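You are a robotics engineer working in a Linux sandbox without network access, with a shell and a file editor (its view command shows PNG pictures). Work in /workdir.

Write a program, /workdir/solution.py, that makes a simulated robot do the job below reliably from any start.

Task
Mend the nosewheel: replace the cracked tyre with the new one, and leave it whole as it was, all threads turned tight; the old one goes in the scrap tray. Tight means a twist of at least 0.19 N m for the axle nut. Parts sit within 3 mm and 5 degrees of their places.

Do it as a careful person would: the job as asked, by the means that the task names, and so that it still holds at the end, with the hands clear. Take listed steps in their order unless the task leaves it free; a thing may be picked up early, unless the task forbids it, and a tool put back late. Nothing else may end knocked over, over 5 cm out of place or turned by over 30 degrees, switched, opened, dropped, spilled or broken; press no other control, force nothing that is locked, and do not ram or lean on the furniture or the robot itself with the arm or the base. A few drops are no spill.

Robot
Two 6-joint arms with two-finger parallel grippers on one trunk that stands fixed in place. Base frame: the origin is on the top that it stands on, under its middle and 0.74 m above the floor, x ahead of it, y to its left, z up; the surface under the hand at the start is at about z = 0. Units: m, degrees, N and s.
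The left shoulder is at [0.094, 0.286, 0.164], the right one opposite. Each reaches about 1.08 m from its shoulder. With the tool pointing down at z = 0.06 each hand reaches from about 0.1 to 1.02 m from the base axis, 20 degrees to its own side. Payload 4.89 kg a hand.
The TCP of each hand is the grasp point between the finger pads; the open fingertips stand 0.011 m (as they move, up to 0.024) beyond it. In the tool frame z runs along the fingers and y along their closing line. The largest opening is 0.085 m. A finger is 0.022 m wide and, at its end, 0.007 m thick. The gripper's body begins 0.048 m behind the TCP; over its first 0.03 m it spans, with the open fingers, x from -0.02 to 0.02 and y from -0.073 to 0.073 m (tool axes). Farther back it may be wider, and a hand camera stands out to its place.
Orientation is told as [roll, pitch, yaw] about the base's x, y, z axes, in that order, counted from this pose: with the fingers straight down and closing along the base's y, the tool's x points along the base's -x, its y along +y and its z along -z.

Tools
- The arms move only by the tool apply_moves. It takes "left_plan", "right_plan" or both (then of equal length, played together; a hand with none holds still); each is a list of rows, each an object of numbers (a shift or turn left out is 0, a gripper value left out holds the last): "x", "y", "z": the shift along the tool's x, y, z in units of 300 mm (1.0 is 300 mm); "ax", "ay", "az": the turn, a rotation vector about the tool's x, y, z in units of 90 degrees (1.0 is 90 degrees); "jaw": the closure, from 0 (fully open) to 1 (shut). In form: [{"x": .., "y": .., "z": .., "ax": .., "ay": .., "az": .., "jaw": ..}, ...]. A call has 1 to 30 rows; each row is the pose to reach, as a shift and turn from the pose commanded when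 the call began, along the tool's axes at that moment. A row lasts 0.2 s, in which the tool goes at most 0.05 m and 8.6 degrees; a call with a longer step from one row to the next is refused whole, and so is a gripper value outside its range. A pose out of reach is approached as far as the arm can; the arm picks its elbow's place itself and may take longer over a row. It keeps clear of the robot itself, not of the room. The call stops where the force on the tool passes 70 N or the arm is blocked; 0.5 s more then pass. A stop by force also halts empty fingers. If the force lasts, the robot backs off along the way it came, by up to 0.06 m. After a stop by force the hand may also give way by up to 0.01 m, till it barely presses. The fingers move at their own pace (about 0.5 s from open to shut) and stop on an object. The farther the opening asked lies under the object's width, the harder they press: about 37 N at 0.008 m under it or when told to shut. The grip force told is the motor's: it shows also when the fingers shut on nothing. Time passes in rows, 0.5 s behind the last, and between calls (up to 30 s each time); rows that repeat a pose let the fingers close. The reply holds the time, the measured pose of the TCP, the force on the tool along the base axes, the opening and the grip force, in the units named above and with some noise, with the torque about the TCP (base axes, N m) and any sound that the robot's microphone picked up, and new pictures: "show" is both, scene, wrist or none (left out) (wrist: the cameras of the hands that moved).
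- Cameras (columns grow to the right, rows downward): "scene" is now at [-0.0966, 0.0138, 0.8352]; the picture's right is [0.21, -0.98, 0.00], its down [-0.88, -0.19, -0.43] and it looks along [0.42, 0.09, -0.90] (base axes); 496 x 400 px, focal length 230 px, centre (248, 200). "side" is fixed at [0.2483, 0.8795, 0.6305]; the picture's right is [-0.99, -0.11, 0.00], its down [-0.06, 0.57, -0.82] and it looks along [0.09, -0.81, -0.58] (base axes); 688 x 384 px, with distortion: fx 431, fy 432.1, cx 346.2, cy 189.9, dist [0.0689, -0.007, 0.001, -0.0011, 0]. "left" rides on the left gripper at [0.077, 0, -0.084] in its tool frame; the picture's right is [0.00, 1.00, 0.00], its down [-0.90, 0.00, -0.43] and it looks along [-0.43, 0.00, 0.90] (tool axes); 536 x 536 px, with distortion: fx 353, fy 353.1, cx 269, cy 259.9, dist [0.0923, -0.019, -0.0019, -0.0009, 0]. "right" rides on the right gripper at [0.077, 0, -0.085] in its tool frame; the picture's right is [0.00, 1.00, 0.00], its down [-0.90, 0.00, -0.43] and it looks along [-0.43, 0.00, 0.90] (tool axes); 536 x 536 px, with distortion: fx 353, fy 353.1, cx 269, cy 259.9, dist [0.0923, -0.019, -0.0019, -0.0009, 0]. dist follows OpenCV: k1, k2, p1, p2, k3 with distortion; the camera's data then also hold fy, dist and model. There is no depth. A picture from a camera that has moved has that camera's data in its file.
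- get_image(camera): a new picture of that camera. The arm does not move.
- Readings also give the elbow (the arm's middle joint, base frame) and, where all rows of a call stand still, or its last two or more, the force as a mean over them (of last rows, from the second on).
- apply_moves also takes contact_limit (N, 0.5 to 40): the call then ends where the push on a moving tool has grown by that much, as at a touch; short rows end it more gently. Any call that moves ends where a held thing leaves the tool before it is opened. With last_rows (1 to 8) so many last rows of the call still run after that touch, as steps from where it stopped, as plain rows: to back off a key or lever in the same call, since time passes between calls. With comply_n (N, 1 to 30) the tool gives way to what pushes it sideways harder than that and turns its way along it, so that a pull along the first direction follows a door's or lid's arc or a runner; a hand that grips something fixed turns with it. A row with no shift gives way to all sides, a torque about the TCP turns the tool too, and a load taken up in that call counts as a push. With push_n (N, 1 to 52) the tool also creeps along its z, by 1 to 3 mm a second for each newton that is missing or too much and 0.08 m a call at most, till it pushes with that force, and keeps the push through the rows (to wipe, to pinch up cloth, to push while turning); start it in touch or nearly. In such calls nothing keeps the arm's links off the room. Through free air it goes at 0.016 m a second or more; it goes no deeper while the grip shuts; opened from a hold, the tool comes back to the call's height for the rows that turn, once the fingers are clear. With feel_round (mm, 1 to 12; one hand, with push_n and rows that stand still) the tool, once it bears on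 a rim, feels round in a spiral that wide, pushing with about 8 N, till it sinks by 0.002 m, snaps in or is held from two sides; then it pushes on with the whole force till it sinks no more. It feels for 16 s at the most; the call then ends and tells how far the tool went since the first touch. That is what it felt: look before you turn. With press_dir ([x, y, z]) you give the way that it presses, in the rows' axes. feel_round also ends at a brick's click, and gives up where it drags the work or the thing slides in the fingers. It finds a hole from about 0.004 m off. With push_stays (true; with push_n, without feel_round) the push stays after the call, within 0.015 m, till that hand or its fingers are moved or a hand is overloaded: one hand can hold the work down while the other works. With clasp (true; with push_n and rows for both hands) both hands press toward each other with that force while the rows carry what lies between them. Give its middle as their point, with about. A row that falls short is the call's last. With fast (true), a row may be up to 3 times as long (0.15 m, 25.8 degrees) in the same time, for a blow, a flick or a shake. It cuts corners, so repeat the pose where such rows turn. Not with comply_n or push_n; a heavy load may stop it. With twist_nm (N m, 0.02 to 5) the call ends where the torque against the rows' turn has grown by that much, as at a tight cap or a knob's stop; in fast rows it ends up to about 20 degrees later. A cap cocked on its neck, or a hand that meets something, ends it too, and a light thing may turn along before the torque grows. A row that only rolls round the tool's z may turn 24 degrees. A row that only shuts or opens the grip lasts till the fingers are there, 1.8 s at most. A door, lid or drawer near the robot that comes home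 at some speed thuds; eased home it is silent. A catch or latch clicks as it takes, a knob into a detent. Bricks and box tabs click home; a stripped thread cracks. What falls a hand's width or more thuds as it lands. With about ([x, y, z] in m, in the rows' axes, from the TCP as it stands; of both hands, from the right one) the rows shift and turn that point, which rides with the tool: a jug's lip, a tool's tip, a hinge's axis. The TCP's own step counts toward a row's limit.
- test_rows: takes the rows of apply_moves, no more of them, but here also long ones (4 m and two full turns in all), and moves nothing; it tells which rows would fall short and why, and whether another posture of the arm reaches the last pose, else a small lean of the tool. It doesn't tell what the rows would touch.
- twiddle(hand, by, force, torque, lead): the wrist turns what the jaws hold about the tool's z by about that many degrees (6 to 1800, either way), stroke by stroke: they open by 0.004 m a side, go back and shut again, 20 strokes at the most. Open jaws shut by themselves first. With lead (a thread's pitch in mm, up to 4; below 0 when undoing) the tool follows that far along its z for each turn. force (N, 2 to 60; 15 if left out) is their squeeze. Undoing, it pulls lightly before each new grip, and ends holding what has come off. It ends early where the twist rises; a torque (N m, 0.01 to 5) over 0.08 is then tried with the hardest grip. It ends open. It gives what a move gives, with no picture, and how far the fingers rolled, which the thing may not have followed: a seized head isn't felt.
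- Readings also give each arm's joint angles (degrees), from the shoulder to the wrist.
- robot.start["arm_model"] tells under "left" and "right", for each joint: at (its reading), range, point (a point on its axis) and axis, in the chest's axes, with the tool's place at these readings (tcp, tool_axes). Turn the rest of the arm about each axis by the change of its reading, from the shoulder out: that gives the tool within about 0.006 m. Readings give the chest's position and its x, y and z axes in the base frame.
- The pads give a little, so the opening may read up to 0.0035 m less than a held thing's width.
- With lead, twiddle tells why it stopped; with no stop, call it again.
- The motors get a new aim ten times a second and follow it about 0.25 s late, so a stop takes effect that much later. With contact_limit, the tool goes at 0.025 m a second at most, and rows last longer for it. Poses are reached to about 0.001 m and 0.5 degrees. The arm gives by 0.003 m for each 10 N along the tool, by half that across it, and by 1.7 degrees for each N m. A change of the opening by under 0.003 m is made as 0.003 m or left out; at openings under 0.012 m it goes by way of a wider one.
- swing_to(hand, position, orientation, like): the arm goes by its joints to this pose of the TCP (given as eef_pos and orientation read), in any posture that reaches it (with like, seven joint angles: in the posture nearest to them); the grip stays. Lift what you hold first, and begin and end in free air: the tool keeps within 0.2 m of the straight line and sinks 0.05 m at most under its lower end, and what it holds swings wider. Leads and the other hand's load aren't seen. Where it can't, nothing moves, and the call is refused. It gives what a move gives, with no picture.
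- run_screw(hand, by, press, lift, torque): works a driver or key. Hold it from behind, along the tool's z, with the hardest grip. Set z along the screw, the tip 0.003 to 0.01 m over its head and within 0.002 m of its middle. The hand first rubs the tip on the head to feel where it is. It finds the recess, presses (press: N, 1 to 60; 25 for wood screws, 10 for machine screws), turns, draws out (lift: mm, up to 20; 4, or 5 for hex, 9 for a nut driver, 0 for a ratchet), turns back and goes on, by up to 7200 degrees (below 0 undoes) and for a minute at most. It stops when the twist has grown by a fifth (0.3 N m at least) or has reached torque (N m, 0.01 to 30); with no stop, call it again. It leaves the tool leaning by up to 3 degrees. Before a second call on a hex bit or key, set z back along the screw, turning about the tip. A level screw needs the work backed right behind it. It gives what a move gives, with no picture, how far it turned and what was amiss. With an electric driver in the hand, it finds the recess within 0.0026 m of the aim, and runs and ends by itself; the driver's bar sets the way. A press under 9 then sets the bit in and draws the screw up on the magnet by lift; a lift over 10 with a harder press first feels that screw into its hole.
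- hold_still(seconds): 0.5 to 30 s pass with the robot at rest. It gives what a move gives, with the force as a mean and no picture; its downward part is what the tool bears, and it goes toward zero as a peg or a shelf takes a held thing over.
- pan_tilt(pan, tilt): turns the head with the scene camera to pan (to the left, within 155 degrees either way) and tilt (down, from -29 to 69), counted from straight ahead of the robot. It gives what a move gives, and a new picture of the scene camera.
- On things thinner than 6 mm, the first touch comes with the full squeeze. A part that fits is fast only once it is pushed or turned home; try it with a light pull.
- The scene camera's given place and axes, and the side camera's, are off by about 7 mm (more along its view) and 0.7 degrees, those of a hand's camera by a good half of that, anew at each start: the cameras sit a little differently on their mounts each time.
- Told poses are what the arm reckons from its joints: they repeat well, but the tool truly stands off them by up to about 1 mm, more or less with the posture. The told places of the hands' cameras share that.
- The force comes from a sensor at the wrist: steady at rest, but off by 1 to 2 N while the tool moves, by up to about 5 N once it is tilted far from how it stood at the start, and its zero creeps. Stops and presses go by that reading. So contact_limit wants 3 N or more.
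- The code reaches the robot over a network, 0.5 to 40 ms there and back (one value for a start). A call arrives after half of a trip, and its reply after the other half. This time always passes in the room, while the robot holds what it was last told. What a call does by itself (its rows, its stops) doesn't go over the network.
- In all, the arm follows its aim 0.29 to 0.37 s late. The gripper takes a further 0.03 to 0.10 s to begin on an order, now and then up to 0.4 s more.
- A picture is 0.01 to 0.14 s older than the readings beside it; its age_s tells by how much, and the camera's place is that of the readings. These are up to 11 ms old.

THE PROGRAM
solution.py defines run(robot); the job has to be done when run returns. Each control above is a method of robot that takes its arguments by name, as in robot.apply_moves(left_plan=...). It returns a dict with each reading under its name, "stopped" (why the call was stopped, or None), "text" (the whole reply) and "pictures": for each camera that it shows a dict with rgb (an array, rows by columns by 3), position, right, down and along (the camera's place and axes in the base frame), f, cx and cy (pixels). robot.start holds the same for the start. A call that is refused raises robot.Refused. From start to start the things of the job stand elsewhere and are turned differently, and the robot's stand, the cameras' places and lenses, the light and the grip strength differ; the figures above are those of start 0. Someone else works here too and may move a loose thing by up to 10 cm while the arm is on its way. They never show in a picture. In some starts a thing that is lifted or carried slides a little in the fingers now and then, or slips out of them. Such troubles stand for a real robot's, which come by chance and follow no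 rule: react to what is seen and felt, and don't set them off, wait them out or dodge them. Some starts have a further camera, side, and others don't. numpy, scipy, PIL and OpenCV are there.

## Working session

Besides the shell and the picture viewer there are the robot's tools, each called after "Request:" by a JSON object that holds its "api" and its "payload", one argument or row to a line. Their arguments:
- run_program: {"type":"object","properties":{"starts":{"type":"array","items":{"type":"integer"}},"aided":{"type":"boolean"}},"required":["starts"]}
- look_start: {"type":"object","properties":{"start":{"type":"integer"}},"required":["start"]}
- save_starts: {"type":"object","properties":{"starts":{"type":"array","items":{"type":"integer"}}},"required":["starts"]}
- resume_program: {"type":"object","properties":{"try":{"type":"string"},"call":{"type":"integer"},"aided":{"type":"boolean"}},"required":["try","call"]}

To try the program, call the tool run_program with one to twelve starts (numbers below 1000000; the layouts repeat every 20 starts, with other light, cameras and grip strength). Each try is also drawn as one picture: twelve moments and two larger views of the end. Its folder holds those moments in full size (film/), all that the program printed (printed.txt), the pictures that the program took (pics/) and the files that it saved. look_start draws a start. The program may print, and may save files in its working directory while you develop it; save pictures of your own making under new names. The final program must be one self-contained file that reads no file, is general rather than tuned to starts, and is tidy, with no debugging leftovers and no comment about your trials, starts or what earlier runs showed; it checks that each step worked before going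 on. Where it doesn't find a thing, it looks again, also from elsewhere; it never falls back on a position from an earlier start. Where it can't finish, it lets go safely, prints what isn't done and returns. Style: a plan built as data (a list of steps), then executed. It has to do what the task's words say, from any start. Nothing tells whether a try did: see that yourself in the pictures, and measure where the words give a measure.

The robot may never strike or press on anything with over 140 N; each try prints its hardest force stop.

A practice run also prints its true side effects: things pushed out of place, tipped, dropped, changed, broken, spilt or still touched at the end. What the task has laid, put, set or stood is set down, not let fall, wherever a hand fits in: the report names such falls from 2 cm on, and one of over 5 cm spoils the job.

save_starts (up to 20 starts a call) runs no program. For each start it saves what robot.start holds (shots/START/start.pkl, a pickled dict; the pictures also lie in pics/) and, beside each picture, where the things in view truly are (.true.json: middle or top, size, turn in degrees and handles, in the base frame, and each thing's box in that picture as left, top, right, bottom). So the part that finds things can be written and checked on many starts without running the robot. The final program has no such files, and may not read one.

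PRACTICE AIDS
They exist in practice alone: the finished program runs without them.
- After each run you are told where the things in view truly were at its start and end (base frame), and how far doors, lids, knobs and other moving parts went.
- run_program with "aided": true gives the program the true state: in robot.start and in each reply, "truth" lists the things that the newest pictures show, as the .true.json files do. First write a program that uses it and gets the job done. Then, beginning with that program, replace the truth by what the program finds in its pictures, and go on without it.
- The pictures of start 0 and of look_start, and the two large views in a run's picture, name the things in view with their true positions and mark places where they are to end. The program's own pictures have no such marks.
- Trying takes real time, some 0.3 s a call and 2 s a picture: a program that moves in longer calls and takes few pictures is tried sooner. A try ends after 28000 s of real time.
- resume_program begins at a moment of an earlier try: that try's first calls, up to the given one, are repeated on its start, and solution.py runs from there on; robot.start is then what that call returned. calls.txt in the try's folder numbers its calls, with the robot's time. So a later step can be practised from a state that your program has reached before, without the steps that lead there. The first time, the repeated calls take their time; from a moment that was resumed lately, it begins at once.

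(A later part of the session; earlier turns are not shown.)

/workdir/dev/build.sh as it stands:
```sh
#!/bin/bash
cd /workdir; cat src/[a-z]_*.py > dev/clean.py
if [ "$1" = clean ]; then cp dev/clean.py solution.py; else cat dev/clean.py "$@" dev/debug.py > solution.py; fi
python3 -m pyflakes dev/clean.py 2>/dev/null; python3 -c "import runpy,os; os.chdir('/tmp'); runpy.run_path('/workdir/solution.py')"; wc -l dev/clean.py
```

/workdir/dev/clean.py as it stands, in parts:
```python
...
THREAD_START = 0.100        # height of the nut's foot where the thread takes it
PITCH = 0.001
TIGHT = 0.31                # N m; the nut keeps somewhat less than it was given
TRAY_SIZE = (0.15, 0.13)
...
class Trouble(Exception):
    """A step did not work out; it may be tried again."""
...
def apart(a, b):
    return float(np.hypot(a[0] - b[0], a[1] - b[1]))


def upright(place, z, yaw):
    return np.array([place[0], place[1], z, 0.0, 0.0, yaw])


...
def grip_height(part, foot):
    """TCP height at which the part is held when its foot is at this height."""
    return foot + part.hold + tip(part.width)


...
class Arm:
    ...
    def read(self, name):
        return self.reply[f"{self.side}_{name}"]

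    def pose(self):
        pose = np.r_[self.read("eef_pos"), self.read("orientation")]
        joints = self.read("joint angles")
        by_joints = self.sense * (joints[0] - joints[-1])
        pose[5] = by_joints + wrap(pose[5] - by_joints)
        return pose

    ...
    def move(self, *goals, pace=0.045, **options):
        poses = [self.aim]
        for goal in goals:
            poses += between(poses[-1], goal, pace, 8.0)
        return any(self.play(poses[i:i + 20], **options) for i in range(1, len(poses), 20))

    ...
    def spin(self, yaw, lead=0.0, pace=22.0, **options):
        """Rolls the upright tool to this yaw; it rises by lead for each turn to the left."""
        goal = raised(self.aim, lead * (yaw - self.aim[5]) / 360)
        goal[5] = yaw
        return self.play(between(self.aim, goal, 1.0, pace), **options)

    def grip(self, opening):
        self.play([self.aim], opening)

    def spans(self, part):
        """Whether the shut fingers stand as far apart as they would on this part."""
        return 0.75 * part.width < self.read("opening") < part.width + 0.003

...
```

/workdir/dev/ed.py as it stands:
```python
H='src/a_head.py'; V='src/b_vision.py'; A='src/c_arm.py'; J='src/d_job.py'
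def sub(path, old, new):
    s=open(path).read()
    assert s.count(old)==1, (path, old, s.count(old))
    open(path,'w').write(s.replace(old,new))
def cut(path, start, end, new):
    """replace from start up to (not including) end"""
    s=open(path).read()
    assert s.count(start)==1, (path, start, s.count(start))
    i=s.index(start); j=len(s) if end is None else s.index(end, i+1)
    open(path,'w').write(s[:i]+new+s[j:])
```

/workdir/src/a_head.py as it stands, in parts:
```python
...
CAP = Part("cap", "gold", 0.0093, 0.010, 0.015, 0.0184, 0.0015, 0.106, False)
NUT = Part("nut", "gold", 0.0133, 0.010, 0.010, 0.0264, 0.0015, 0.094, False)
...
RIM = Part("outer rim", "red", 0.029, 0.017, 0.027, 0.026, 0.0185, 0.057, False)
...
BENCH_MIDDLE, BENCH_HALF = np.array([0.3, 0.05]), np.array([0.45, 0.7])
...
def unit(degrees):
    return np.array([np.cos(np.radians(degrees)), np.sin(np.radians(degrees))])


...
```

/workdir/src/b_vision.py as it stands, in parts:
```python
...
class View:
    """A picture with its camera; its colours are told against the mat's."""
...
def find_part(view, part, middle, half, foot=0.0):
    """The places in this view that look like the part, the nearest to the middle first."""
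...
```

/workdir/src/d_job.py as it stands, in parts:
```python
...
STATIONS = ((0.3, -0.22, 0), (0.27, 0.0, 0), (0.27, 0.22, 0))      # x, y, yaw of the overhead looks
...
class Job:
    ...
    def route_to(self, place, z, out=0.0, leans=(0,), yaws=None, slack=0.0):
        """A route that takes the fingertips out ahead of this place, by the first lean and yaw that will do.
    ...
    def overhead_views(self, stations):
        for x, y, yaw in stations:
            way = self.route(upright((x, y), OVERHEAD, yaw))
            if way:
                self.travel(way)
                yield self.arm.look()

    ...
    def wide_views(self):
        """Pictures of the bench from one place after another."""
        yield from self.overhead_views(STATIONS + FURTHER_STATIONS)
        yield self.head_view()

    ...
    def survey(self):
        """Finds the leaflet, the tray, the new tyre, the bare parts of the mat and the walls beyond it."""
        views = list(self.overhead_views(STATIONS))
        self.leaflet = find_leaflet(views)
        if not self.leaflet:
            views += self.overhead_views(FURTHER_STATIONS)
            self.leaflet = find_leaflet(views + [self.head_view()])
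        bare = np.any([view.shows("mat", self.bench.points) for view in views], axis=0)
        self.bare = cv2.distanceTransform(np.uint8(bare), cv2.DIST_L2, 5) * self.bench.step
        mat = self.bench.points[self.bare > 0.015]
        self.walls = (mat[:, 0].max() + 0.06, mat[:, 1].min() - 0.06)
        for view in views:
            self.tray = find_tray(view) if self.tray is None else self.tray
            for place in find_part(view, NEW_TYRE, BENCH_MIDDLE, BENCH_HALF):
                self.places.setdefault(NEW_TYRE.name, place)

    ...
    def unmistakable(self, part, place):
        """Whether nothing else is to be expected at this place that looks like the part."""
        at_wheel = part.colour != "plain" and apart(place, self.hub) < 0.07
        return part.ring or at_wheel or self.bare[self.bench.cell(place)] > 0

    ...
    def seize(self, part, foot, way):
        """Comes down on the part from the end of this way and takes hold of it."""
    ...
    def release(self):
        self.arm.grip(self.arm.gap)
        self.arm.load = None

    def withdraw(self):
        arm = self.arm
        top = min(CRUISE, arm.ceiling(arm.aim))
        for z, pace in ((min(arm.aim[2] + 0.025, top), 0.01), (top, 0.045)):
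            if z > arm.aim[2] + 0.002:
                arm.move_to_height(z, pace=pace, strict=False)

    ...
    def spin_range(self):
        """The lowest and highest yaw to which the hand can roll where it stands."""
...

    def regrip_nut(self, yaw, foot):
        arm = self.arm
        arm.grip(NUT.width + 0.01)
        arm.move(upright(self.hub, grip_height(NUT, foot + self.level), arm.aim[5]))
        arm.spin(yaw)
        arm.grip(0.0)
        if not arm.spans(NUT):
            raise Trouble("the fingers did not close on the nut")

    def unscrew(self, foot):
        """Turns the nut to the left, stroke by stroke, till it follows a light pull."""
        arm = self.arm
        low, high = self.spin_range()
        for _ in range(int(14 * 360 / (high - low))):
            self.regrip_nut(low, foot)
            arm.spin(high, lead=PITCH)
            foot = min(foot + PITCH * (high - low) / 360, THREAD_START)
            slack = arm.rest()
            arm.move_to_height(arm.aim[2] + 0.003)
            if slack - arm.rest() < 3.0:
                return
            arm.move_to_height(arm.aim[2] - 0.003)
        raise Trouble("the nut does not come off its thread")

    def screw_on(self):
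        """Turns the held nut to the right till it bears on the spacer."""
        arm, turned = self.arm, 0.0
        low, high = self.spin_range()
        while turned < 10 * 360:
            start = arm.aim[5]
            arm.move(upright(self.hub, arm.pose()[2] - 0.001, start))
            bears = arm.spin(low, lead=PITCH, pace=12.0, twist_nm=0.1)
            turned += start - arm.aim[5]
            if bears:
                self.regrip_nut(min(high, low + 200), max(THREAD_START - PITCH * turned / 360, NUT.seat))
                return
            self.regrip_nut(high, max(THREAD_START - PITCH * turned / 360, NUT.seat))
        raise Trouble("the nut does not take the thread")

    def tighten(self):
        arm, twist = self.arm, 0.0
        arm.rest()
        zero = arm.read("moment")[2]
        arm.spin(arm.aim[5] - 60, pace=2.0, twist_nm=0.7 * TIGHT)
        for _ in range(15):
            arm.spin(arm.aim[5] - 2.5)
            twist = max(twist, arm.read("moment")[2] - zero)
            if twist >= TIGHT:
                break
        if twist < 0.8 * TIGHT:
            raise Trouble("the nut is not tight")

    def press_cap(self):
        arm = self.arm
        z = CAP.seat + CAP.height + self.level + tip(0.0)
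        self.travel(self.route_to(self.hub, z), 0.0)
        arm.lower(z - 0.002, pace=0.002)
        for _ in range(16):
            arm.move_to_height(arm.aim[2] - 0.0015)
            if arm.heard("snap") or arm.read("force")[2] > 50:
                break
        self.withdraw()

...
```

```bash
cd /workdir; for s in 62 65; do echo "=== $s"; grep -E "PIC|^<find_lie|^!(seize|locate|set_down|lay|take|pick)|DROP|^>(set_down|seize)|STOP  the held" runs/024_start$s/log.txt | awk '/=== DROP cap/{f=1} f' | sed -E 's/(tyre|outer rim|axle nut|axle spacer|cracked tyre|scrap tray)\[[^]]*\]t[0-9]+ ?//g; s/cracked //' | cut -c1-150 | uniq -f2 | head -48; done
```

```text
=== 62
=== DROP cap 6.4 [175.  75. 170.]
!lay_aside DROP
   #54 PIC 8 axle cap[91 -1 9]t90 
   #57 PIC 9 axle cap[91 -1 9]t90 
   #66 PIC 10 axle cap[91 -1 9]t90 
<find_lie ([90.4 -1.5],0.0000,aside,71.5651)
   #70 PIC 11 axle cap[91 -1 9]t90 
   #73 PIC 12 axle cap[91 -1 9]t90 
   #76 PIC 13 axle cap[91 -1 9]t90 
   #79 PIC 14 axle cap[91 -1 9]t90 
   #82 PIC 15 axle cap[91 -1 9]t90 
   #85 PIC 16 axle cap[91 -1 9]t90 
   #88 PIC 17 axle cap[91 -1 9]t90 
   #92 PIC 18 axle cap[91 -1 9]t90 
   #95 PIC 19 axle cap[91 -1 9]t90 
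   #104 PIC 20 axle cap[91 -1 9]t90 
<find_lie ([90.2 -1.6],0.0000,aside,71.5651)
   #108 PIC 21 axle cap[91 -1 9]t90 
   #111 PIC 22 axle cap[91 -1 9]t90 
<find_lie ([90.3 -1.8],0.0000,aside,71.5650)
   #114 PIC 23 axle cap[91 -1 9]t90 
   #119 PIC 24 axle cap[91 -1 9]t90 stubby screwdriver[690 -660 17]t0
   #120 PIC 25 axle cap[91 -1 9]t90 stubby screwdriver[690 -660 17]t0
   #125 PIC 26 axle cap[91 -1 9]t90 
   #128 PIC 27 axle cap[91 -1 9]t90 
!locate the cap is not in sight
   #139 PIC 28 axle cap[91 -1 9]t90 
   #142 PIC 29 axle cap[91 -1 9]t90 
   #145 PIC 30 axle cap[91 -1 9]t90 
<find_lie ([90.2 -1.8],0.0000,aside,71.5651)
   #148 PIC 31 axle cap[91 -1 9]t90 
   #151 PIC 32 axle cap[91 -1 9]t90 
   #154 PIC 33 axle cap[91 -1 9]t90 
   #157 PIC 34 axle cap[91 -1 9]t90 
   #160 PIC 35 axle cap[91 -1 9]t90 
   #163 PIC 36 axle cap[91 -1 9]t90 
   #166 PIC 37 axle cap[91 -1 9]t90 
   #169 PIC 38 axle cap[91 -1 9]t90 
   #173 PIC 39 axle cap[91 -1 9]t90 
   #176 PIC 40 axle cap[91 -1 9]t90 
   #185 PIC 41 axle cap[91 -1 9]t90 
<find_lie ([90.5 -1.7],0.0000,aside,70.7099)
   #189 PIC 42 axle cap[91 -1 9]t90 
   #192 PIC 43 axle cap[91 -1 9]t90 
<find_lie ([90.2 -1.5],0.0000,aside,71.5651)
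   #195 PIC 44 axle cap[91 -1 9]t90 
   #200 PIC 45 axle cap[91 -1 9]t90 stubby screwdriver[690 -660 17]t0
   #201 PIC 46 axle cap[91 -1 9]t90 stubby screwdriver[690 -660 17]t0
=== 65
=== DROP cap 1.2 [239. 230. 138.]
!take_off DROP
   #45 r t50.4 p[340.4 174.3 169.8] o[-0.3 -0.2 -157.0] F[-0.5 0.2 -0.3] Mz0.0 w0.0 g28  STOP  the held thing left the tool; the commanded  heard: thu
!lay_aside stopped in row 4 (right hand): the held thing left the tool; the commanded pose is now the measured one
   #56 PIC 8 axle cap[300 89 8]t163 
   #59 PIC 9 axle cap[300 89 8]t163 
<find_lie ([300.3 89.2],0.0000,down,None)
>seize  cap 0.0000 ([226.9 58.4 170.0],[235.2 61.2 170.0],[243.4 64.0 170.0],[251.6 66.8 170.0])
>set_down  0.0000
   #81 PIC 10 axle cap[323 1 9]t90 
<find_lie ([321.9 -0.1],0.0000,unclear,None)
>seize  cap 0.0000 ([384.6 -41.5 170.0],[374.2 -34.6 170.0],[363.7 -27.7 170.0],[353.3 -20.8 170.0])
>set_down  0.0000
   #100 PIC 11 axle cap[341 175 9]t90 
<find_lie ([339.9 174.9],0.0000,aside,175.4260)
>seize  cap 0.0000 ([416.7 185.2 170.0],[404.3 183.5 170.0],[392.0 181.7 170.0],[379.7 180.0 170.0])
>set_down  0.0000
   #111 r t153.1 p[360.2 -15.9 117.0] o[0.3 66.0 -34.5] F[1.4 -1.5 -0.6] Mz-0.19 w0.0 g31 conta=6 STOP  the held thing left the tool; the commanded  h
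!set_down stopped in row 12 (right hand): the held thing left the tool; the commanded pose is now the measured one
   #123 PIC 12 axle cap[361 -18 9]t90 
<find_lie ([358.4 -18.4],0.0000,aside,3.3665)
>seize  cap 0.0000 ([421.7 -62.3 170.0],[418.4 -59.7 170.0],[415.2 -57.1 170.0],[411.9 -54.5 170.0])
>set_down  0.0000
   #147 PIC 13 axle cap[385 -1 8]t0 
<find_lie ([383.4 -1.0],0.0000,up,None)
>seize  cap 0.0000 ([446.6 -47.2 170.0],[436.1 -39.5 170.0],[425.6 -31.8 170.0],[415.0 -24.1 170.0])
>set_down  0.0000
>seize  nut 0.0936 ([285.1 335.1 170.0],[275.8 314.0 170.0],[266.5 292.9 170.0],[257.2 271.8 170.0])
>set_down  0.0000
>seize  spacer 0.0836 ([350.0 200.1 170.0],[327.7 206.0 170.0],[305.4 211.9 170.0],[283.1 217.8 170.0])
=== DROP spacer 4.1 [300. 277. 170.]
!lay_aside DROP
   #261 PIC 14 axle cap[287 335 8]t0 
   #264 PIC 15 axle cap[287 335 8]t0 
   #267 PIC 16 axle cap[287 335 8]t0 
<find_lie ([328.3 361.5],0.0000,up,None)
>seize  spacer 0.0000 ([254.4 340.0 170.0],[266.7 343.6 170.0],[279.0 347.2 170.0],[291.3 350.7 170.0])
>set_down  0.0000
>seize  outer rim 0.0566 ([330.1 300.2 170.0],[311.8 286.0 170.0],[293.5 271.9 170.0],[275.1 257.8 170.0])
>set_down  0.0000
   #301 PIC 17 axle cap[287 335 8]t0 
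>seize  tyre 0.0426 ([264.0 -125.8 330.0],[262.3 -102.1 313.4],[260.6 -78.4 296.7],[258.9 -54.7 280.1])
   #308 PIC 18 inner rim[240 230 49]t0 axle cap[287 335 8]t0 
   #311 PIC 19 axle cap[287 335 8]t0 
>set_down  0.0040
   #321 PIC 20 axle cap[287 335 8]t0 
   #325 PIC 21 axle cap[287 335 8]t0 
   #328 PIC 22 inner rim[240 230 49]t0 axle cap[287 335 8]t0 
```

```bash
cd /workdir; grep -A42 "=== DROP cracked" runs/024_start74/log.txt | sed -E 's/(outer rim|axle nut|axle spacer|axle cap)\[[^]]*\]t[0-9]+ ?//g' | cut -c1-170; grep -h "^<find_lie" runs/024_*/log.txt | sed -E 's/.*\],//' | cut -d, -f1,2 | sort | uniq -c
```

```text
=== DROP cracked tyre 6.7 [ 176. -214.  170.]
   #260 r t361.5 p[176.0 -214.1 171.3] o[-0.4 8.0 -33.0] F[-0.7 0.2 0.2] Mz0.0 w29.3 g0   
!scrap DROP
>free_hand 
   #261 PIC 15 tyre[179 266 14]t0 cracked tyre[162 -131 34]t38 scrap tray[169 -224 15]t0
   #262 r t362.6 p[176.0 -214.1 171.2] o[-0.4 8.0 -33.0] F[-0.8 0.3 0.5] Mz0.0 w14.5 g0   
>scrap  cracked tyre
>locate_tray 
   #264 r t364.4 p[170.8 -211.1 330.9] o[-0.4 -0.2 -33.4] F[-0.4 -0.4 0.5] Mz-0.02 w14.5 g0   
   #265 PIC 16 tyre[179 266 14]t0 cracked tyre[162 -131 34]t38 scrap tray[169 -224 15]t0
>find_tray 
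<find_tray [167.0 -222.0]
<locate_tray 
>fetch  cracked tyre
>foot_on_axle  cracked tyre
   #267 r t367.0 p[181.6 98.8 218.7] o[-0.2 -0.1 -37.1] F[-0.7 -0.8 0.8] Mz0.02 w14.5 g0   
   #268 PIC 17 inner rim[140 130 49]t0 tyre[179 266 14]t0 cracked tyre[162 -131 34]t38 scrap tray[169 -224 15]t0
>pick_up  cracked tyre
>locate  cracked tyre
>examine  cracked tyre [176.0 -214.1]
   #270 r t369.6 p[219.2 -243.6 170.4] o[-0.5 -0.1 -34.2] F[-1.0 0.1 0.5] Mz0.02 w14.5 g0   
   #271 PIC 18 tyre[179 266 14]t0 cracked tyre[162 -131 34]t38 scrap tray[169 -224 15]t0
   #273 r t371.4 p[173.6 -212.8 300.3] o[-0.5 -0.1 -34.2] F[-0.6 -0.1 0.2] Mz0.01 w14.5 g0   
   #274 PIC 19 tyre[179 266 14]t0 cracked tyre[162 -131 34]t38 scrap tray[169 -224 15]t0
>examine  cracked tyre [166.0 -130.1]
   #276 r t373.3 p[211.2 -157.4 170.5] o[-0.2 -0.3 -30.9] F[-0.3 -0.5 1.4] Mz0.02 w14.5 g0   
   #277 PIC 20 tyre[179 266 14]t0 cracked tyre[162 -131 34]t38 scrap tray[169 -224 15]t0
>find_lie  cracked tyre [166.0 -134.1] 0.0000
<find_lie ([166.0 -134.1],0.0000,unclear,None)
<examine (,([166.0 -134.1],0.0000,unclear,None))
<locate (,([166.0 -134.1],0.0000,unclear,None))
>way_to_grip   cracked tyre ([166.0 -134.1],0.0000,unclear,None)
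<way_to_grip (cracked tyre,([210.7 -156.7 170.0],[201.7 -152.2 170.0],[192.8 -147.7 170.0],[183.9 -143.2 170.0]))
>seize  cracked tyre 0.0000 ([210.7 -156.7 170.0],[201.7 -152.2 170.0],[192.8 -147.7 170.0],[183.9 -143.2 170.0])
   #279 r t374.7 p[166.0 -134.7 170.5] o[-0.2 -0.4 -31.4] F[-0.5 -0.4 0.6] Mz0.0 w14.5 g0   
   #280 r t379.0 p[166.6 -134.8 87.7] o[-0.2 -0.4 -31.4] F[-0.7 -0.4 1.4] Mz0.0 w14.5 g0 conta=7 STOP  the force on the tool changed by as much as  
   #281 r t380.2 p[166.8 -134.7 85.6] o[-0.3 -0.3 -31.4] F[-0.4 -0.1 1.7] Mz0.02 w14.5 g0 conta=7 STOP  the force on the tool changed by as much as  
   #282 r t381.2 p[166.9 -134.7 85.6] o[-0.3 -0.3 -31.4] F[-0.3 -0.4 1.5] Mz0.01 w14.5 g0 conta=7 STOP  the force on the tool changed by as much as  
!seize the fingers met something above the cracked tyre
!pick_up the fingers met something above the cracked tyre
!fetch the fingers met something above the cracked tyre
!scrap the fingers met something above the cracked tyre
>free_hand 
     10 0.0000,aside
      1 0.0000,down
      6 0.0000,unclear
     89 0.0000,up
```

```bash
cd /workdir; for r in 024_start69 024_start62 022_start40 022_start58; do echo "== $r"; grep -B4 "STOP  the held" runs/$r/log.txt | cut -c1-165; done | head -70; echo; grep -l "held thing left" runs/0{18,19,20,23}_*/printed.txt
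```

```text
== 024_start69
   #198 r t275.2 p[190.0 230.2 100.0] o[-0.2 0.1 -172.9] F[-0.1 -1.1 2.5] Mz0.01 w25.6 g44   
   #199 r t276.8 p[190.5 229.9 117.2] o[-0.2 0.1 -172.9] F[-0.3 -0.9 -1.4] Mz0.02 w25.6 g45   
   #200 r t279.5 p[190.1 229.6 170.1] o[-0.2 0.1 -172.9] F[-0.9 -1.4 -1.3] Mz0.02 w25.6 g45 conta=15  
>lay_aside 
   #202 r t281.1 p[250.1 355.0 170.1] o[-0.1 0.0 -173.4] F[0.1 -0.8 -0.6] Mz0.02 w0.0 g34  STOP  the held thing left the tool; the commanded  heard: thud
--
   #330 r t456.8 p[275.0 340.7 72.3] o[0.2 -0.2 169.8] F[0.0 -1.2 0.0] Mz0.01 w42.4 g0 conta=7  
   #331 r t458.6 p[274.8 340.6 42.3] o[0.2 -0.2 169.8] F[-0.2 -0.7 -0.4] Mz0.02 w42.4 g0 conta=7  
   #332 r t460.1 p[274.8 340.5 42.5] o[0.2 -0.2 169.8] F[-1.0 -0.8 -0.8] Mz0.04 w25.3 g45   
   #333 r t461.3 p[275.0 340.6 67.8] o[0.2 -0.2 169.8] F[-0.5 -0.9 -1.5] Mz-0.01 w25.3 g45   
   #334 r t462.5 p[274.8 340.8 170.5] o[0.2 -0.2 169.8] F[-0.7 -0.6 -0.8] Mz0.01 w0.0 g35  STOP  the held thing left the tool; the commanded  
--
   #353 r t484.7 p[299.4 376.9 71.5] o[0.0 0.0 168.9] F[-0.6 -1.1 -0.7] Mz0.02 w42.0 g0 conta=7  
   #354 r t486.5 p[299.8 376.8 41.9] o[0.0 0.0 168.9] F[0.7 -1.4 -0.8] Mz0.01 w42.0 g0 conta=7  
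   #355 r t487.5 p[299.8 376.8 42.2] o[0.0 0.0 168.9] F[0.0 -1.5 -0.9] Mz0.02 w25.6 g45   
   #356 r t488.7 p[299.8 377.0 67.5] o[0.0 0.0 168.9] F[-0.3 -1.6 -2.1] Mz0.0 w25.6 g44   
   #357 r t490.0 p[299.8 377.1 170.1] o[0.0 0.0 168.9] F[0.0 -1.2 -1.1] Mz0.0 w0.0 g33  STOP  the held thing left the tool; the commanded  heard: thud
== 024_start62
   #395 r t508.1 p[239.4 -20.5 169.7] o[-0.1 0.1 -146.9] F[-0.8 0.5 -0.1] Mz0.0 w41.5 g0   
   #396 r t511.8 p[239.7 -19.9 98.7] o[0.0 0.1 -146.8] F[-1.1 -0.2 0.5] Mz0.01 w41.5 g0 conta=7  
   #397 r t513.5 p[239.7 -19.9 98.8] o[0.0 0.1 -146.8] F[-0.9 0.0 0.8] Mz0.03 w26.0 g42   
   #398 r t515.2 p[239.9 -20.0 116.7] o[0.0 0.1 -146.8] F[-0.4 0.4 -1.0] Mz-0.01 w26.0 g42   
   #399 r t516.8 p[239.7 -20.1 145.0] o[0.0 0.1 -146.8] F[-0.8 0.1 -0.4] Mz0.0 w0.0 g34 conta=15 STOP  the held thing left the tool; the commanded  
== 022_start40
   #200 r t281.5 p[410.6 122.6 170.1] o[0.0 -0.1 0.2] F[0.4 0.2 0.0] Mz-0.02 w41.6 g0   
   #201 r t286.1 p[410.3 122.4 71.6] o[-0.1 0.0 0.2] F[0.3 0.1 0.0] Mz0.03 w41.6 g0 conta=7  
   #202 r t287.9 p[410.2 122.8 42.7] o[-0.1 0.0 0.2] F[0.0 -0.4 0.1] Mz0.03 w41.6 g0 conta=7  
   #203 r t289.6 p[410.1 122.7 42.7] o[0.0 0.0 0.2] F[-0.3 -0.3 0.7] Mz0.02 w26.0 g39   
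   #204 r t290.8 p[410.1 122.4 66.9] o[0.0 0.0 0.2] F[0.3 0.3 -0.5] Mz0.0 w0.0 g25  STOP  the held thing left the tool; the commanded  
== 022_start58
   #240 r t325.6 p[150.8 196.2 71.9] o[0.1 -0.1 -35.7] F[-0.3 -0.5 0.0] Mz0.03 w42.5 g0 conta=7  
   #241 r t327.5 p[150.7 196.1 42.8] o[0.1 -0.1 -35.7] F[-0.1 -0.7 0.0] Mz0.04 w42.5 g0 conta=7  
   #242 r t328.5 p[150.7 196.1 42.8] o[0.1 0.0 -35.7] F[0.1 -0.2 0.1] Mz0.04 w26.0 g36   
   #243 r t329.7 p[150.8 196.0 67.9] o[0.1 0.0 -35.7] F[0.0 -0.6 -1.3] Mz-0.01 w26.0 g36   
   #244 r t331.1 p[150.7 196.0 170.3] o[0.1 0.0 -35.7] F[-0.2 -0.4 -0.8] Mz0.02 w0.0 g27  STOP  the held thing left the tool; the commanded  heard: thud

runs/018_start18/printed.txt
runs/019_start2/printed.txt
runs/020_start16/printed.txt
runs/023_start1000/printed.txt
```

```bash
cd /workdir; cat runs/024_start62/pics/013_right.json | head -c 600; echo; cat > /tmp/fp.py <<'EOF'
import glob,json,re,sys
from PIL import Image
exec(open('src/a_head.py').read()+open('src/b_vision.py').read())
for run in sorted(glob.glob('runs/023_*'))+sorted(glob.glob('runs/024_*'))[7:]:
    log=open(run+'/log.txt').read()
    m=re.search(r'<find_leaflet \(\[(\S+) (\S+)\],(\S+)\)',log); foot=np.array([float(m[1]),float(m[2])])/1e3; lean=float(m[3])
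    m=re.search(r'<find_wheel \[(\S+) (\S+)\]',log); hub=np.array([float(m[1]),float(m[2])])/1e3
    out=[]
    for f in sorted(glob.glob(run+'/pics/*_right.png'))[1:4]:
        d=json.load(open(f[:-3]+'json')); d['rgb']=np.array(Image.open(f).convert('RGB'))
        v=View(d)
        for p in (CAP,NUT,RIM):
            for pl in find_part(v,p,BENCH_MIDDLE,BENCH_HALF):
                back=(pl-foot)@unit(lean)
                if back<0: out.append((p.name,np.round((pl-hub)*1e3).astype(int).tolist()))
    print(run[5:],out)
EOF
python3 /tmp/fp.py
```

```text
{"position": [0.2221, -0.2199, 0.5248], "right": [0.0007, 1.0, -0.0014], "down": [0.9025, 0.0001, 0.4306], "along": [0.4306, -0.0016, -0.9025], "f": 353.0, "cx": 269.0, "cy": 259.9, "fy": 353.1, "dist": [0.0923, -0.019, -0.0019, -0.0009, 0], "model": "radial", "age_s": 0.037}
023_start1000 [('outer rim', [14, 28]), ('nut', [19, -6]), ('outer rim', [13, -2])]
023_start1001 [('outer rim', [10, 9]), ('cap', [16, -26]), ('nut', [16, -27]), ('outer rim', [10, -22])]
023_start1002 [('nut', [17, 36]), ('outer rim', [14, 11]), ('cap', [25, -18]), ('nut', [24, -19]), ('outer rim', [19, -16]), ('outer rim', [18, -45])]
023_start1003 [('outer rim', [1, 33]), ('nut', [7, 5]), ('outer rim', [2, 4])]
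023_start1004 [('nut', [-20, 26]), ('outer rim', [-19, 12]), ('nut', [-20, -29]), ('outer rim', [-19, -19])]
023_start1005 [('outer rim', [8, 48]), ('nut', [12, 19]), ('outer rim', [7, 18])]
023_start1006 [('outer rim', [8, 33]), ('cap', [15, 1]), ('nut', [15, 1]), ('outer rim', [10, 5])]
023_start1007 [('nut', [13, 14]), ('outer rim', [8, 5]), ('nut', [16, -41]), ('outer rim', [10, -24])]
023_start1008 [('outer rim', [13, 18]), ('cap', [17, -14]), ('nut', [17, -15]), ('outer rim', [12, -11])]
023_start1009 [('nut', [-6, 60]), ('outer rim', [-5, 33]), ('cap', [-6, 10]), ('nut', [-6, 10]), ('outer rim', [-5, 9])]
023_start1010 [('outer rim', [21, 18]), ('cap', [27, -15]), ('nut', [27, -15]), ('outer rim', [21, -11])]
023_start1011 [('nut', [-3, 25]), ('outer rim', [-8, 16]), ('nut', [-1, -29]), ('outer rim', [-6, -14])]
024_start69 [('outer rim', [55, -295]), ('outer rim', [73, -389]), ('outer rim', [-2, 32]), ('nut', [-4, 4]), ('outer rim', [-3, 2])]
024_start72 [('outer rim', [77, -387])]
024_start74 [('nut', [5, 28]), ('nut', [4, -21]), ('outer rim', [9, -17])]
024_start76 [('nut', [-22, 3]), ('outer rim', [-17, 3])]
024_start79 [('outer rim', [63, -293]), ('outer rim', [53, -385]), ('outer rim', [-3, 31]), ('nut', [-5, 6]), ('outer rim', [-4, 5])]
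```

```bash
cd /workdir; grep -h -o "heard: [a-z ,]*" runs/02[34]_*/log.txt | sort | uniq -c; for r in runs/023_*; do awk '/^>tighten/{f=1;next} f&&/^>/{exit} f' $r/log.txt | grep -o "Mz[-0-9.]*" | tr '\n' ' '; grep "^<foot_on_axle" $r/log.txt | tail -5 | awk '{printf "%s ", $2}'; grep -c "heard: .*snap" $r/log.txt; done
```

```text
     26 heard: pop
     25 heard: snap
     20 heard: thud
Mz0.06 Mz-0.1 Mz0.17 Mz0.23 Mz0.19 Mz0.14 Mz0.04 Mz0.16 Mz0.25 Mz0.31 Mz0.35 Mz0.38 Mz0.01 Mz0.01 Mz0.02 0.0430 0.0573 0.0843 0.0945 0.1059 1
Mz-0.02 Mz-0.21 Mz0.23 Mz0.26 Mz0.3 Mz0.0 Mz0.0 Mz-0.02 0.0430 0.0573 0.0843 0.0942 0.1062 1
Mz-0.02 Mz-0.13 Mz0.19 Mz0.22 Mz0.32 Mz0.0 Mz-0.02 Mz-0.01 0.0430 0.0574 0.0844 0.0944 0.1062 1
Mz-0.01 Mz-0.1 Mz0.31 Mz0.04 Mz0.02 Mz0.01 0.0430 0.0574 0.0843 0.0944 0.1061 1
Mz0.0 Mz-0.15 Mz0.27 Mz0.31 Mz0.0 Mz0.01 Mz0.0 0.0430 0.0570 0.0842 0.0941 0.1058 1
Mz0.04 Mz-0.07 Mz0.2 Mz0.21 Mz0.28 Mz0.3 Mz0.32 Mz0.26 Mz0.25 Mz0.18 Mz0.13 Mz0.07 Mz0.17 Mz0.3 Mz0.39 Mz0.0 Mz-0.02 Mz-0.02 0.0430 0.0575 0.0846 0.0947 0.1063 1
Mz-0.08 Mz-0.2 Mz0.22 Mz0.22 Mz0.27 Mz-0.01 Mz-0.03 Mz-0.03 0.0430 0.0573 0.0843 0.0946 0.1062 1
Mz-0.05 Mz-0.22 Mz0.22 Mz0.25 Mz0.26 Mz-0.03 Mz-0.04 Mz-0.02 0.0430 0.0572 0.0841 0.0939 0.1058 1
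Mz0.01 Mz-0.2 Mz0.26 Mz0.27 Mz0.27 Mz0.31 Mz0.39 Mz0.01 Mz0.0 Mz0.0 0.0430 0.0575 0.0845 0.0943 0.1060 1
Mz0.03 Mz-0.13 Mz0.28 Mz0.33 Mz0.3 Mz0.26 Mz0.2 Mz0.17 Mz0.13 Mz0.11 Mz0.25 Mz0.33 Mz0.38 Mz-0.01 Mz-0.02 Mz-0.03 0.0430 0.0574 0.0843 0.0941 0.1058 1
Mz0.03 Mz-0.15 Mz0.3 Mz0.35 Mz-0.01 Mz-0.01 Mz-0.02 0.0430 0.0572 0.0842 0.0941 0.1058 1
Mz-0.08 Mz-0.22 Mz0.25 Mz0.01 Mz-0.02 Mz-0.02 0.0430 0.0574 0.0844 0.0943 0.1061 1
```

```bash
cd /workdir; for s in 1011 1005; do grep -B9 -A18 "^>tighten" runs/023_start$s/log.txt | awk '/^>foot_on/{exit} 1' | cut -c1-200; done
```

```text
   #318 r t523.5 p[240.2 80.3 118.7] o[0.0 -0.1 -144.5] F[-1.0 0.6 -0.2] Mz0.01 w36.0 g0   
   #319 r t524.6 p[240.4 80.2 118.9] o[0.0 -0.1 -144.5] F[0.2 -0.5 0.2] Mz0.0 w26.7 g46   
   #320 r t525.5 p[240.4 80.2 118.9] o[0.0 -0.1 -144.5] F[-0.4 -0.5 2.2] Mz0.0 w26.7 g46   
   #321 r t526.5 p[240.3 80.1 118.8] o[0.0 -0.1 -157.1] F[-0.7 -0.3 0.2] Mz-0.18 w26.1 g46 twist=0.1 STOP  the torque grew by the amount asked; the com 
>regrip_nut  95.6253 0.0940
   #322 r t527.6 p[240.3 80.1 118.8] o[0.0 -0.1 -156.4] F[-0.3 0.0 -0.6] Mz0.01 w36.0 g0   
   #323 r t528.5 p[240.3 80.1 118.8] o[0.0 -0.1 -156.4] F[-0.2 -0.1 -0.6] Mz0.02 w36.0 g0   
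   #324 r t530.1 p[240.3 80.0 118.7] o[-0.1 -0.2 96.0] F[-1.1 -0.2 0.4] Mz0.01 w36.3 g0   
   #325 r t531.2 p[240.2 80.0 118.8] o[0.0 -0.2 95.9] F[-3.3 -1.3 3.2] Mz0.07 w26.7 g46   
>tighten 
   #326 r t532.3 p[240.2 79.9 118.8] o[0.0 -0.2 95.9] F[-1.2 1.0 0.5] Mz-0.08 w26.7 g46   
   #327 r t534.6 p[240.2 80.5 118.8] o[0.0 -0.1 85.2] F[-0.6 0.6 0.2] Mz-0.22 w26.1 g45 twist=0.217 STOP  the torque grew by the amount asked; the com 
   #328 r t535.5 p[240.2 80.5 118.8] o[0.0 -0.1 83.8] F[-0.2 0.3 1.0] Mz0.25 w26.1 g46   
   #329 r t536.6 p[240.2 80.5 118.8] o[0.0 -0.1 83.2] F[-0.6 0.3 0.5] Mz0.01 w42.0 g0   
   #330 r t537.9 p[240.1 80.4 143.8] o[0.0 -0.1 83.2] F[-1.0 0.5 -0.1] Mz-0.02 w42.0 g0   
   #331 r t538.7 p[239.9 79.9 170.1] o[0.0 -0.2 83.2] F[-1.0 0.3 0.1] Mz-0.02 w42.0 g0   
   #330 r t537.7 p[240.0 230.7 119.0] o[0.0 0.0 -136.8] F[-0.5 -1.1 0.0] Mz0.0 w36.5 g0   
   #331 r t538.8 p[240.4 230.4 119.2] o[0.1 0.0 -136.7] F[0.1 -0.8 0.1] Mz0.0 w26.7 g41   
   #332 r t539.7 p[240.4 230.4 119.2] o[0.1 0.0 -136.7] F[-0.3 -1.2 2.9] Mz-0.01 w26.7 g41   
   #333 r t542.1 p[240.5 229.8 119.0] o[0.1 0.1 155.3] F[0.5 -1.2 0.1] Mz-0.07 w26.7 g41 twist=0.1 STOP  the torque grew by the amount asked; the com 
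>regrip_nut  103.0498 0.0940
   #334 r t543.1 p[240.5 229.9 119.0] o[0.1 0.1 155.4] F[0.4 -0.9 -0.1] Mz0.03 w36.7 g0   
   #335 r t544.0 p[240.5 229.9 119.0] o[0.1 0.1 155.4] F[0.5 -0.7 -0.2] Mz0.02 w36.7 g0   
   #336 r t545.4 p[240.5 229.9 119.0] o[0.1 0.1 103.1] F[0.5 0.8 -0.3] Mz-0.01 w36.7 g0   
   #337 r t546.5 p[240.1 229.8 119.0] o[0.1 0.1 103.1] F[-1.7 -0.8 0.2] Mz0.01 w26.7 g41   
>tighten 
   #338 r t547.5 p[240.1 229.8 119.0] o[0.1 0.1 103.1] F[-1.4 -0.2 0.0] Mz0.04 w26.7 g41   
   #339 r t551.2 p[240.0 229.8 119.0] o[0.1 0.1 89.7] F[-0.7 0.2 -0.3] Mz-0.07 w26.7 g40 twist=0.217 STOP  the torque grew by the amount asked; the com 
   #340 r t552.1 p[240.0 229.8 118.9] o[0.1 0.1 88.2] F[-0.2 -1.2 0.3] Mz0.2 w26.7 g40   
   #341 r t553.0 p[240.0 229.8 118.9] o[0.1 0.1 85.7] F[0.5 0.3 0.1] Mz0.21 w26.7 g41   
   #342 r t554.0 p[240.0 229.8 118.8] o[0.1 0.1 83.4] F[0.3 -0.3 0.2] Mz0.28 w26.7 g41   
   #343 r t554.9 p[240.0 229.8 118.8] o[0.1 0.1 80.7] F[0.4 -1.0 0.6] Mz0.3 w26.7 g41   
   #344 r t555.7 p[240.0 229.8 118.8] o[0.2 0.1 78.5] F[1.4 0.2 0.3] Mz0.32 w26.7 g41   
   #345 r t556.6 p[240.0 229.9 118.8] o[0.2 0.1 75.8] F[-0.1 -0.3 -0.3] Mz0.26 w26.7 g41   
   #346 r t557.5 p[240.0 229.9 118.7] o[0.2 0.0 73.1] F[-0.5 -0.3 0.8] Mz0.25 w26.7 g40   
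   #347 r t558.4 p[240.0 229.9 118.7] o[0.2 0.0 70.7] F[0.2 -0.3 0.3] Mz0.18 w26.7 g41   
   #348 r t559.3 p[240.0 229.9 118.7] o[0.1 0.0 68.0] F[0.6 0.0 0.7] Mz0.13 w26.7 g41   
   #349 r t560.2 p[240.0 229.9 118.7] o[0.2 0.0 65.5] F[-0.3 -0.6 0.8] Mz0.07 w26.5 g41   
   #350 r t561.1 p[240.0 230.0 118.7] o[0.1 0.0 63.1] F[1.3 0.3 0.1] Mz0.17 w26.5 g41   
   #351 r t562.0 p[240.0 230.0 118.7] o[0.1 0.0 60.8] F[0.8 -0.2 0.0] Mz0.3 w26.0 g41   
   #352 r t562.9 p[240.0 230.0 118.7] o[0.1 0.0 58.2] F[0.3 -0.6 1.1] Mz0.39 w26.0 g41   
   #353 r t564.0 p[240.0 230.0 118.7] o[0.1 0.0 57.7] F[-0.2 -0.4 0.6] Mz0.0 w42.0 g0   
   #354 r t565.3 p[239.8 229.8 144.4] o[0.1 0.0 57.7] F[0.4 -0.9 0.2] Mz-0.02 w42.0 g0   
   #355 r t566.2 p[239.7 229.5 170.2] o[0.1 0.0 57.7] F[-0.2 0.3 -0.4] Mz-0.02 w42.0 g0   
```

```bash
cd /workdir; python3 - <<'EOF'
exec(open('dev/ed.py').read())
sub(J,'''        at_wheel = part.colour != "plain" and apart(place, self.hub) < 0.07
        return part.ring or at_wheel or''','''        near_wheel = part.colour != "plain" and apart(place, self.hub) < 0.16
        return part.ring or near_wheel or''')
cut(J,'    def regrip_nut','    def unscrew','''    def regrip_nut(self, yaw, foot):
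        """Takes the nut afresh at this yaw. Returns the twist that the wrist told while the hand was empty."""
        arm = self.arm
        arm.grip(NUT.width + 0.01)
        arm.move(upright(self.hub, grip_height(NUT, foot + self.level), arm.aim[5]))
        arm.spin(yaw)
        idle_twist = arm.read("moment")[2]
        arm.grip(0.0)
        if not arm.spans(NUT):
            raise Trouble("the fingers did not close on the nut")
        return idle_twist

''')
cut(J,'    def screw_on','    def press_cap','''    def screw_on(self):
        """Turns the held nut to the right till it bears on the spacer."""
        arm, turned = self.arm, 0.0
        low, high = self.spin_range()
        while turned < 10 * 360:
            start = arm.aim[5]
            arm.move(upright(self.hub, arm.pose()[2] - 0.001, start))
            if arm.spin(low, lead=PITCH, pace=12.0, twist_nm=0.1):
                return
            turned += start - low
            self.regrip_nut(high, max(THREAD_START - PITCH * turned / 360, NUT.seat))
        raise Trouble("the nut does not take the thread")

    def tighten(self):
        """Turns the nut on in small steps till the wrist feels that it is tight."""
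        arm, twist = self.arm, 0.0
        low, high = self.spin_range()
        zero = self.regrip_nut(min(high, low + 200), NUT.seat)
        arm.spin(arm.aim[5] - 60, pace=2.0, twist_nm=0.7 * TIGHT)
        for _ in range(15):
            arm.spin(arm.aim[5] - 2.5)
            twist = max(twist, arm.read("moment")[2] - zero)
            if twist >= TIGHT:
                break
        if twist < 0.8 * TIGHT:
            raise Trouble("the nut is not tight")

''')
sub(H,"TIGHT = 0.31                # N m; the nut keeps somewhat less than it was given","TIGHT = 0.31                # N m; leaves a margin over the 0.19 that the nut must hold")
sub(J,'''        views = list(self.overhead_views(STATIONS))
''','''        views = list(self.overhead_views(STATIONS)) or list(self.wide_views())
''')
EOF
cat > dev/x_undo.py <<'EOF'


def _undo(self, label):
    arm = self.arm
    self.seize(NUT, NUT.seat + self.level, self.route_to(self.hub, grip_height(NUT, NUT.seat)))
    low, high = self.spin_range()
    zero = self.regrip_nut((low + high) / 2, NUT.seat)
    T = []
    for _ in range(26):
        arm.spin(arm.aim[5] + (0.5 if _ < 14 else 2.0)); T.append(zero - arm.read('moment')[2])
    print(label, 'undo peak %.2f' % max(T), 'grip', arm.read('finger_force'), ' '.join('%d' % round(t * 100) for t in T))
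    arm.spin(arm.aim[5] + 60)
def _again(self):
    _undo(self, 'first')
    for k in range(3):
        self.screw_on(); self.tighten(); given = self.arm.read('moment')[2]; self.release(); self.withdraw()
        _undo(self, 'given %.2f' % given)
    self.release(); self.withdraw()
Job._again = _again
PLAN = PLAN[:6] + [('test', Job._again)]
EOF
dev/build.sh dev/x_undo.py
```

```text
1132 dev/clean.py
```

Request:
{"api": "run_program", "payload": {
  "starts": [1011,1005,1006,1009],
  "aided": true
}}

```text
start 1011: the program ran to its end; ended at 266 s after 257 calls; force stops 0; side effects: none; picture: runs/025_start1011/film.png
truly, at the start (base frame, m): tyre middle [0.353, 0.258, 0.014], turned 9.0 degrees; outer rim middle [0.24, 0.08, 0.07], turned -90.0 degrees; axle nut middle [0.24, 0.08, 0.099], turned -90.0 degrees; axle cap middle [0.24, 0.08, 0.113], turned -90.0 degrees; cracked tyre middle [0.24, 0.08, 0.057], turned -90.0 degrees; scrap tray top [0.27, -0.27, 0.004], turned -90.0 degrees; leaflet middle [0.534, -0.094, 0.133], turned -96.0 degrees; scrap tray middle [0.27, -0.27, 0.015], turned -90.0 degrees
truly, at the end (base frame, m): tyre middle [0.353, 0.258, 0.014], turned 9.0 degrees; outer rim middle [0.24, 0.08, 0.071], turned -90.0 degrees; axle spacer middle [0.24, 0.08, 0.089], turned -91.0 degrees; axle nut middle [0.24, 0.08, 0.099], turned -1.0 degrees; axle cap middle [0.205, 0.19, 0.008], turned -127.0 degrees; cracked tyre middle [0.24, 0.08, 0.057], turned -90.0 degrees; scrap tray top [0.27, -0.27, 0.004], turned -90.0 degrees; scrap tray middle [0.27, -0.27, 0.015], turned -90.0 degrees; leaflet middle [0.534, -0.094, 0.133], turned -96.0 degrees
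first undo peak 0.21 grip 45.6 11 18 21 20 14 17 18 11 15 20 13 14 8 6 14 14 5 9 6 8 3 0 7 1 -1 4
given 0.33 undo peak 0.27 grip 45.6 13 19 26 15 27 15 23 23 16 26 26 16 25 14 16 10 10 14 13 4 12 1 8 9 8 7
given 0.36 undo peak 0.25 grip 45.8 11 25 25 21 13 24 23 25 17 22 8 13 23 17 11 19 17 10 3 12 7 10 4 5 3 1
given 0.33 undo peak 0.26 grip 45.8 19 20 21 17 26 13 26 14 16 24 11 8 16 23 21 19 13 8 13 12 12 4 9 8 7 5
The nosewheel is mended.

start 1005: the program ran to its end; ended at 276 s after 258 calls; force stops 0; side effects: none; picture: runs/025_start1005/film.png
truly, at the start (base frame, m): tyre middle [0.112, 0.262, 0.014], turned 124.0 degrees; outer rim middle [0.24, 0.23, 0.07], turned -90.0 degrees; axle nut middle [0.24, 0.23, 0.099], turned -90.0 degrees; axle cap middle [0.24, 0.23, 0.113], turned -90.0 degrees; cracked tyre middle [0.24, 0.23, 0.057], turned -90.0 degrees; scrap tray top [0.27, -0.12, 0.004], turned -90.0 degrees; leaflet middle [0.511, 0.25, 0.133], turned -93.0 degrees; scrap tray middle [0.27, -0.12, 0.015], turned -90.0 degrees; duct tape middle [0.69, 0.68, 0.024], turned -78.0 degrees
truly, at the end (base frame, m): tyre middle [0.112, 0.262, 0.014], turned 124.0 degrees; outer rim middle [0.24, 0.23, 0.071], turned -90.0 degrees; axle nut middle [0.24, 0.23, 0.099], turned -11.0 degrees; axle cap middle [0.335, 0.165, 0.008], turned -85.0 degrees; cracked tyre middle [0.24, 0.23, 0.057], turned -90.0 degrees; scrap tray top [0.27, -0.12, 0.004], turned -90.0 degrees; scrap tray middle [0.27, -0.12, 0.015], turned -90.0 degrees
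first undo peak 0.23 grip 41.0 14 20 19 17 18 17 20 13 6 15 15 12 9 13 5 15 23 22 15 10 12 8 13 10 12 4
given 0.35 undo peak 0.24 grip 40.0 15 10 16 18 16 15 14 14 13 9 7 5 3 4 14 24 24 18 20 18 14 13 12 11 12 11
given 0.34 undo peak 0.28 grip 40.9 2 15 15 13 12 13 12 10 8 2 -3 2 5 10 20 28 25 19 17 13 10 12 6 12 9 10
given 0.34 undo peak 0.26 grip 40.7 3 14 16 16 15 16 9 11 11 13 11 5 5 8 15 26 26 25 15 9 15 11 17 15 9 11
The nosewheel is mended.

start 1006: the program ran to its end; ended at 257 s after 260 calls; force stops 0; side effects: none; picture: runs/025_start1006/film.png
truly, at the start (base frame, m): tyre middle [0.215, 0.325, 0.014], turned 142.0 degrees; outer rim middle [0.24, 0.18, 0.07], turned -90.0 degrees; axle nut middle [0.24, 0.18, 0.099], turned -90.0 degrees; axle cap middle [0.24, 0.18, 0.113], turned -90.0 degrees; cracked tyre middle [0.24, 0.18, 0.057], turned -90.0 degrees; scrap tray top [0.27, -0.17, 0.004], turned -90.0 degrees; leaflet middle [0.538, 0.014, 0.133], turned -93.0 degrees; duct tape middle [0.69, 0.63, 0.024], turned -78.0 degrees
truly, at the end (base frame, m): tyre middle [0.215, 0.325, 0.014], turned 142.0 degrees; outer rim middle [0.24, 0.18, 0.071], turned -90.0 degrees; axle nut middle [0.24, 0.18, 0.099], turned -13.0 degrees; axle cap middle [0.335, 0.245, 0.008], turned -95.0 degrees; cracked tyre middle [0.24, 0.18, 0.057], turned -90.0 degrees; scrap tray top [0.27, -0.17, 0.004], turned -90.0 degrees; scrap tray middle [0.27, -0.17, 0.015], turned -90.0 degrees
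first undo peak 0.25 grip 45.8 19 21 21 25 22 12 5 13 18 18 6 8 13 15 10 4 14 24 17 16 6 13 12 10 13 4
given 0.32 undo peak 0.26 grip 45.6 13 16 18 13 6 14 9 11 10 5 2 8 9 4 4 18 26 16 24 18 18 16 14 12 7 9
given 0.36 undo peak 0.28 grip 46.1 8 17 16 16 13 14 14 12 6 5 7 -2 4 6 16 27 28 25 23 19 19 16 7 11 8 13
given 0.31 undo peak 0.26 grip 45.6 19 20 22 14 21 17 17 2 5 15 15 13 13 11 1 14 22 26 15 20 10 19 17 12 12 10
The nosewheel is mended.

start 1009: the program ran to its end; ended at 258 s after 257 calls; force stops 0; side effects: none; picture: runs/025_start1009/film.png
truly, at the start (base frame, m): tyre middle [0.372, 0.411, 0.014], turned -157.0 degrees; outer rim middle [0.19, 0.23, 0.07], turned -90.0 degrees; axle nut middle [0.19, 0.23, 0.099], turned -90.0 degrees; axle cap middle [0.19, 0.23, 0.113], turned -90.0 degrees; cracked tyre middle [0.19, 0.23, 0.057], turned -90.0 degrees; scrap tray top [0.22, -0.12, 0.004], turned -90.0 degrees; leaflet middle [0.478, 0.018, 0.133], turned -92.0 degrees; duct tape middle [0.64, 0.68, 0.024], turned -78.0 degrees; scrap tray middle [0.22, -0.12, 0.015], turned -90.0 degrees
truly, at the end (base frame, m): tyre middle [0.372, 0.411, 0.014], turned -157.0 degrees; outer rim middle [0.19, 0.23, 0.071], turned -90.0 degrees; axle nut middle [0.19, 0.23, 0.099], turned -7.0 degrees; axle cap middle [0.255, 0.325, 0.008], turned -90.0 degrees; cracked tyre middle [0.19, 0.23, 0.057], turned -90.0 degrees; scrap tray top [0.22, -0.12, 0.004], turned -90.0 degrees
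first undo peak 0.23 grip 33.7 5 16 14 15 14 15 13 7 -1 5 6 3 14 14 23 20 17 9 8 5 4 8 8 8 1 5
given 0.32 undo peak 0.29 grip 34.0 -14 9 16 17 17 19 23 23 17 26 27 29 7 27 24 22 13 19 15 15 8 14 12 11 5 9
given 0.32 undo peak 0.25 grip 33.3 5 2 8 7 15 16 20 13 7 21 25 20 17 19 22 21 13 20 17 14 8 11 10 11 10 8
given 0.31 undo peak 0.27 grip 34.0 9 12 18 0 16 17 15 10 8 7 7 9 16 14 27 19 16 21 16 16 5 14 11 9 12 4
The nosewheel is mended.
```

```bash
cd /workdir; python3 - <<'EOF'
exec(open('dev/ed.py').read())
sub(H,"TIGHT = 0.31                # N m; leaves a margin over the 0.19 that the nut must hold","TWIST_AIM, TWIST_LEAST = 0.33, 0.25     # N m; both leave a margin over the 0.19 that the nut must hold")
sub(J,"twist_nm=0.7 * TIGHT)","twist_nm=0.2)")
sub(J,"if twist >= TIGHT:","if twist >= TWIST_AIM:")
sub(J,"if twist < 0.8 * TIGHT:","if twist < TWIST_LEAST:")
EOF
dev/build.sh; awk 'length>120{print FILENAME": "FNR": "length}' dev/clean.py; python3 - <<'EOF'
import re
s=open('/workdir/dev/clean.py').read()
names=set(re.findall(r'^\s*def (\w+)',s,re.M))|set(n for l in re.findall(r'^([A-Z_, ]+) = ',s,re.M) for n in l.replace(' ','').split(','))
print([n for n in names if len(re.findall(r'\b'+n+r'\b',s))<2])
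for c in ("mat","ground","plain","paper","black","red","orange","gold"): print(c,s.count('"%s"'%c),end='; ')
for f in "name colour radius brim height width hold seat ring place floor facing top".split(): print(f,len(re.findall(r'\.'+f+r'\b',s)),end='; ')
EOF
python3 -m pyflakes --version; python3 -m pycodestyle --version
```

```text
1132 dev/clean.py
['run']
mat 4; ground 2; plain 5; paper 4; black 2; red 3; orange 2; gold 3; name 22; colour 7; radius 27; brim 3; height 10; width 10; hold 2; seat 14; ring 9; place 8; floor 4; facing 5; top 4; 
python3.13: No module named pyflakes
python3.13: No module named pycodestyle
```

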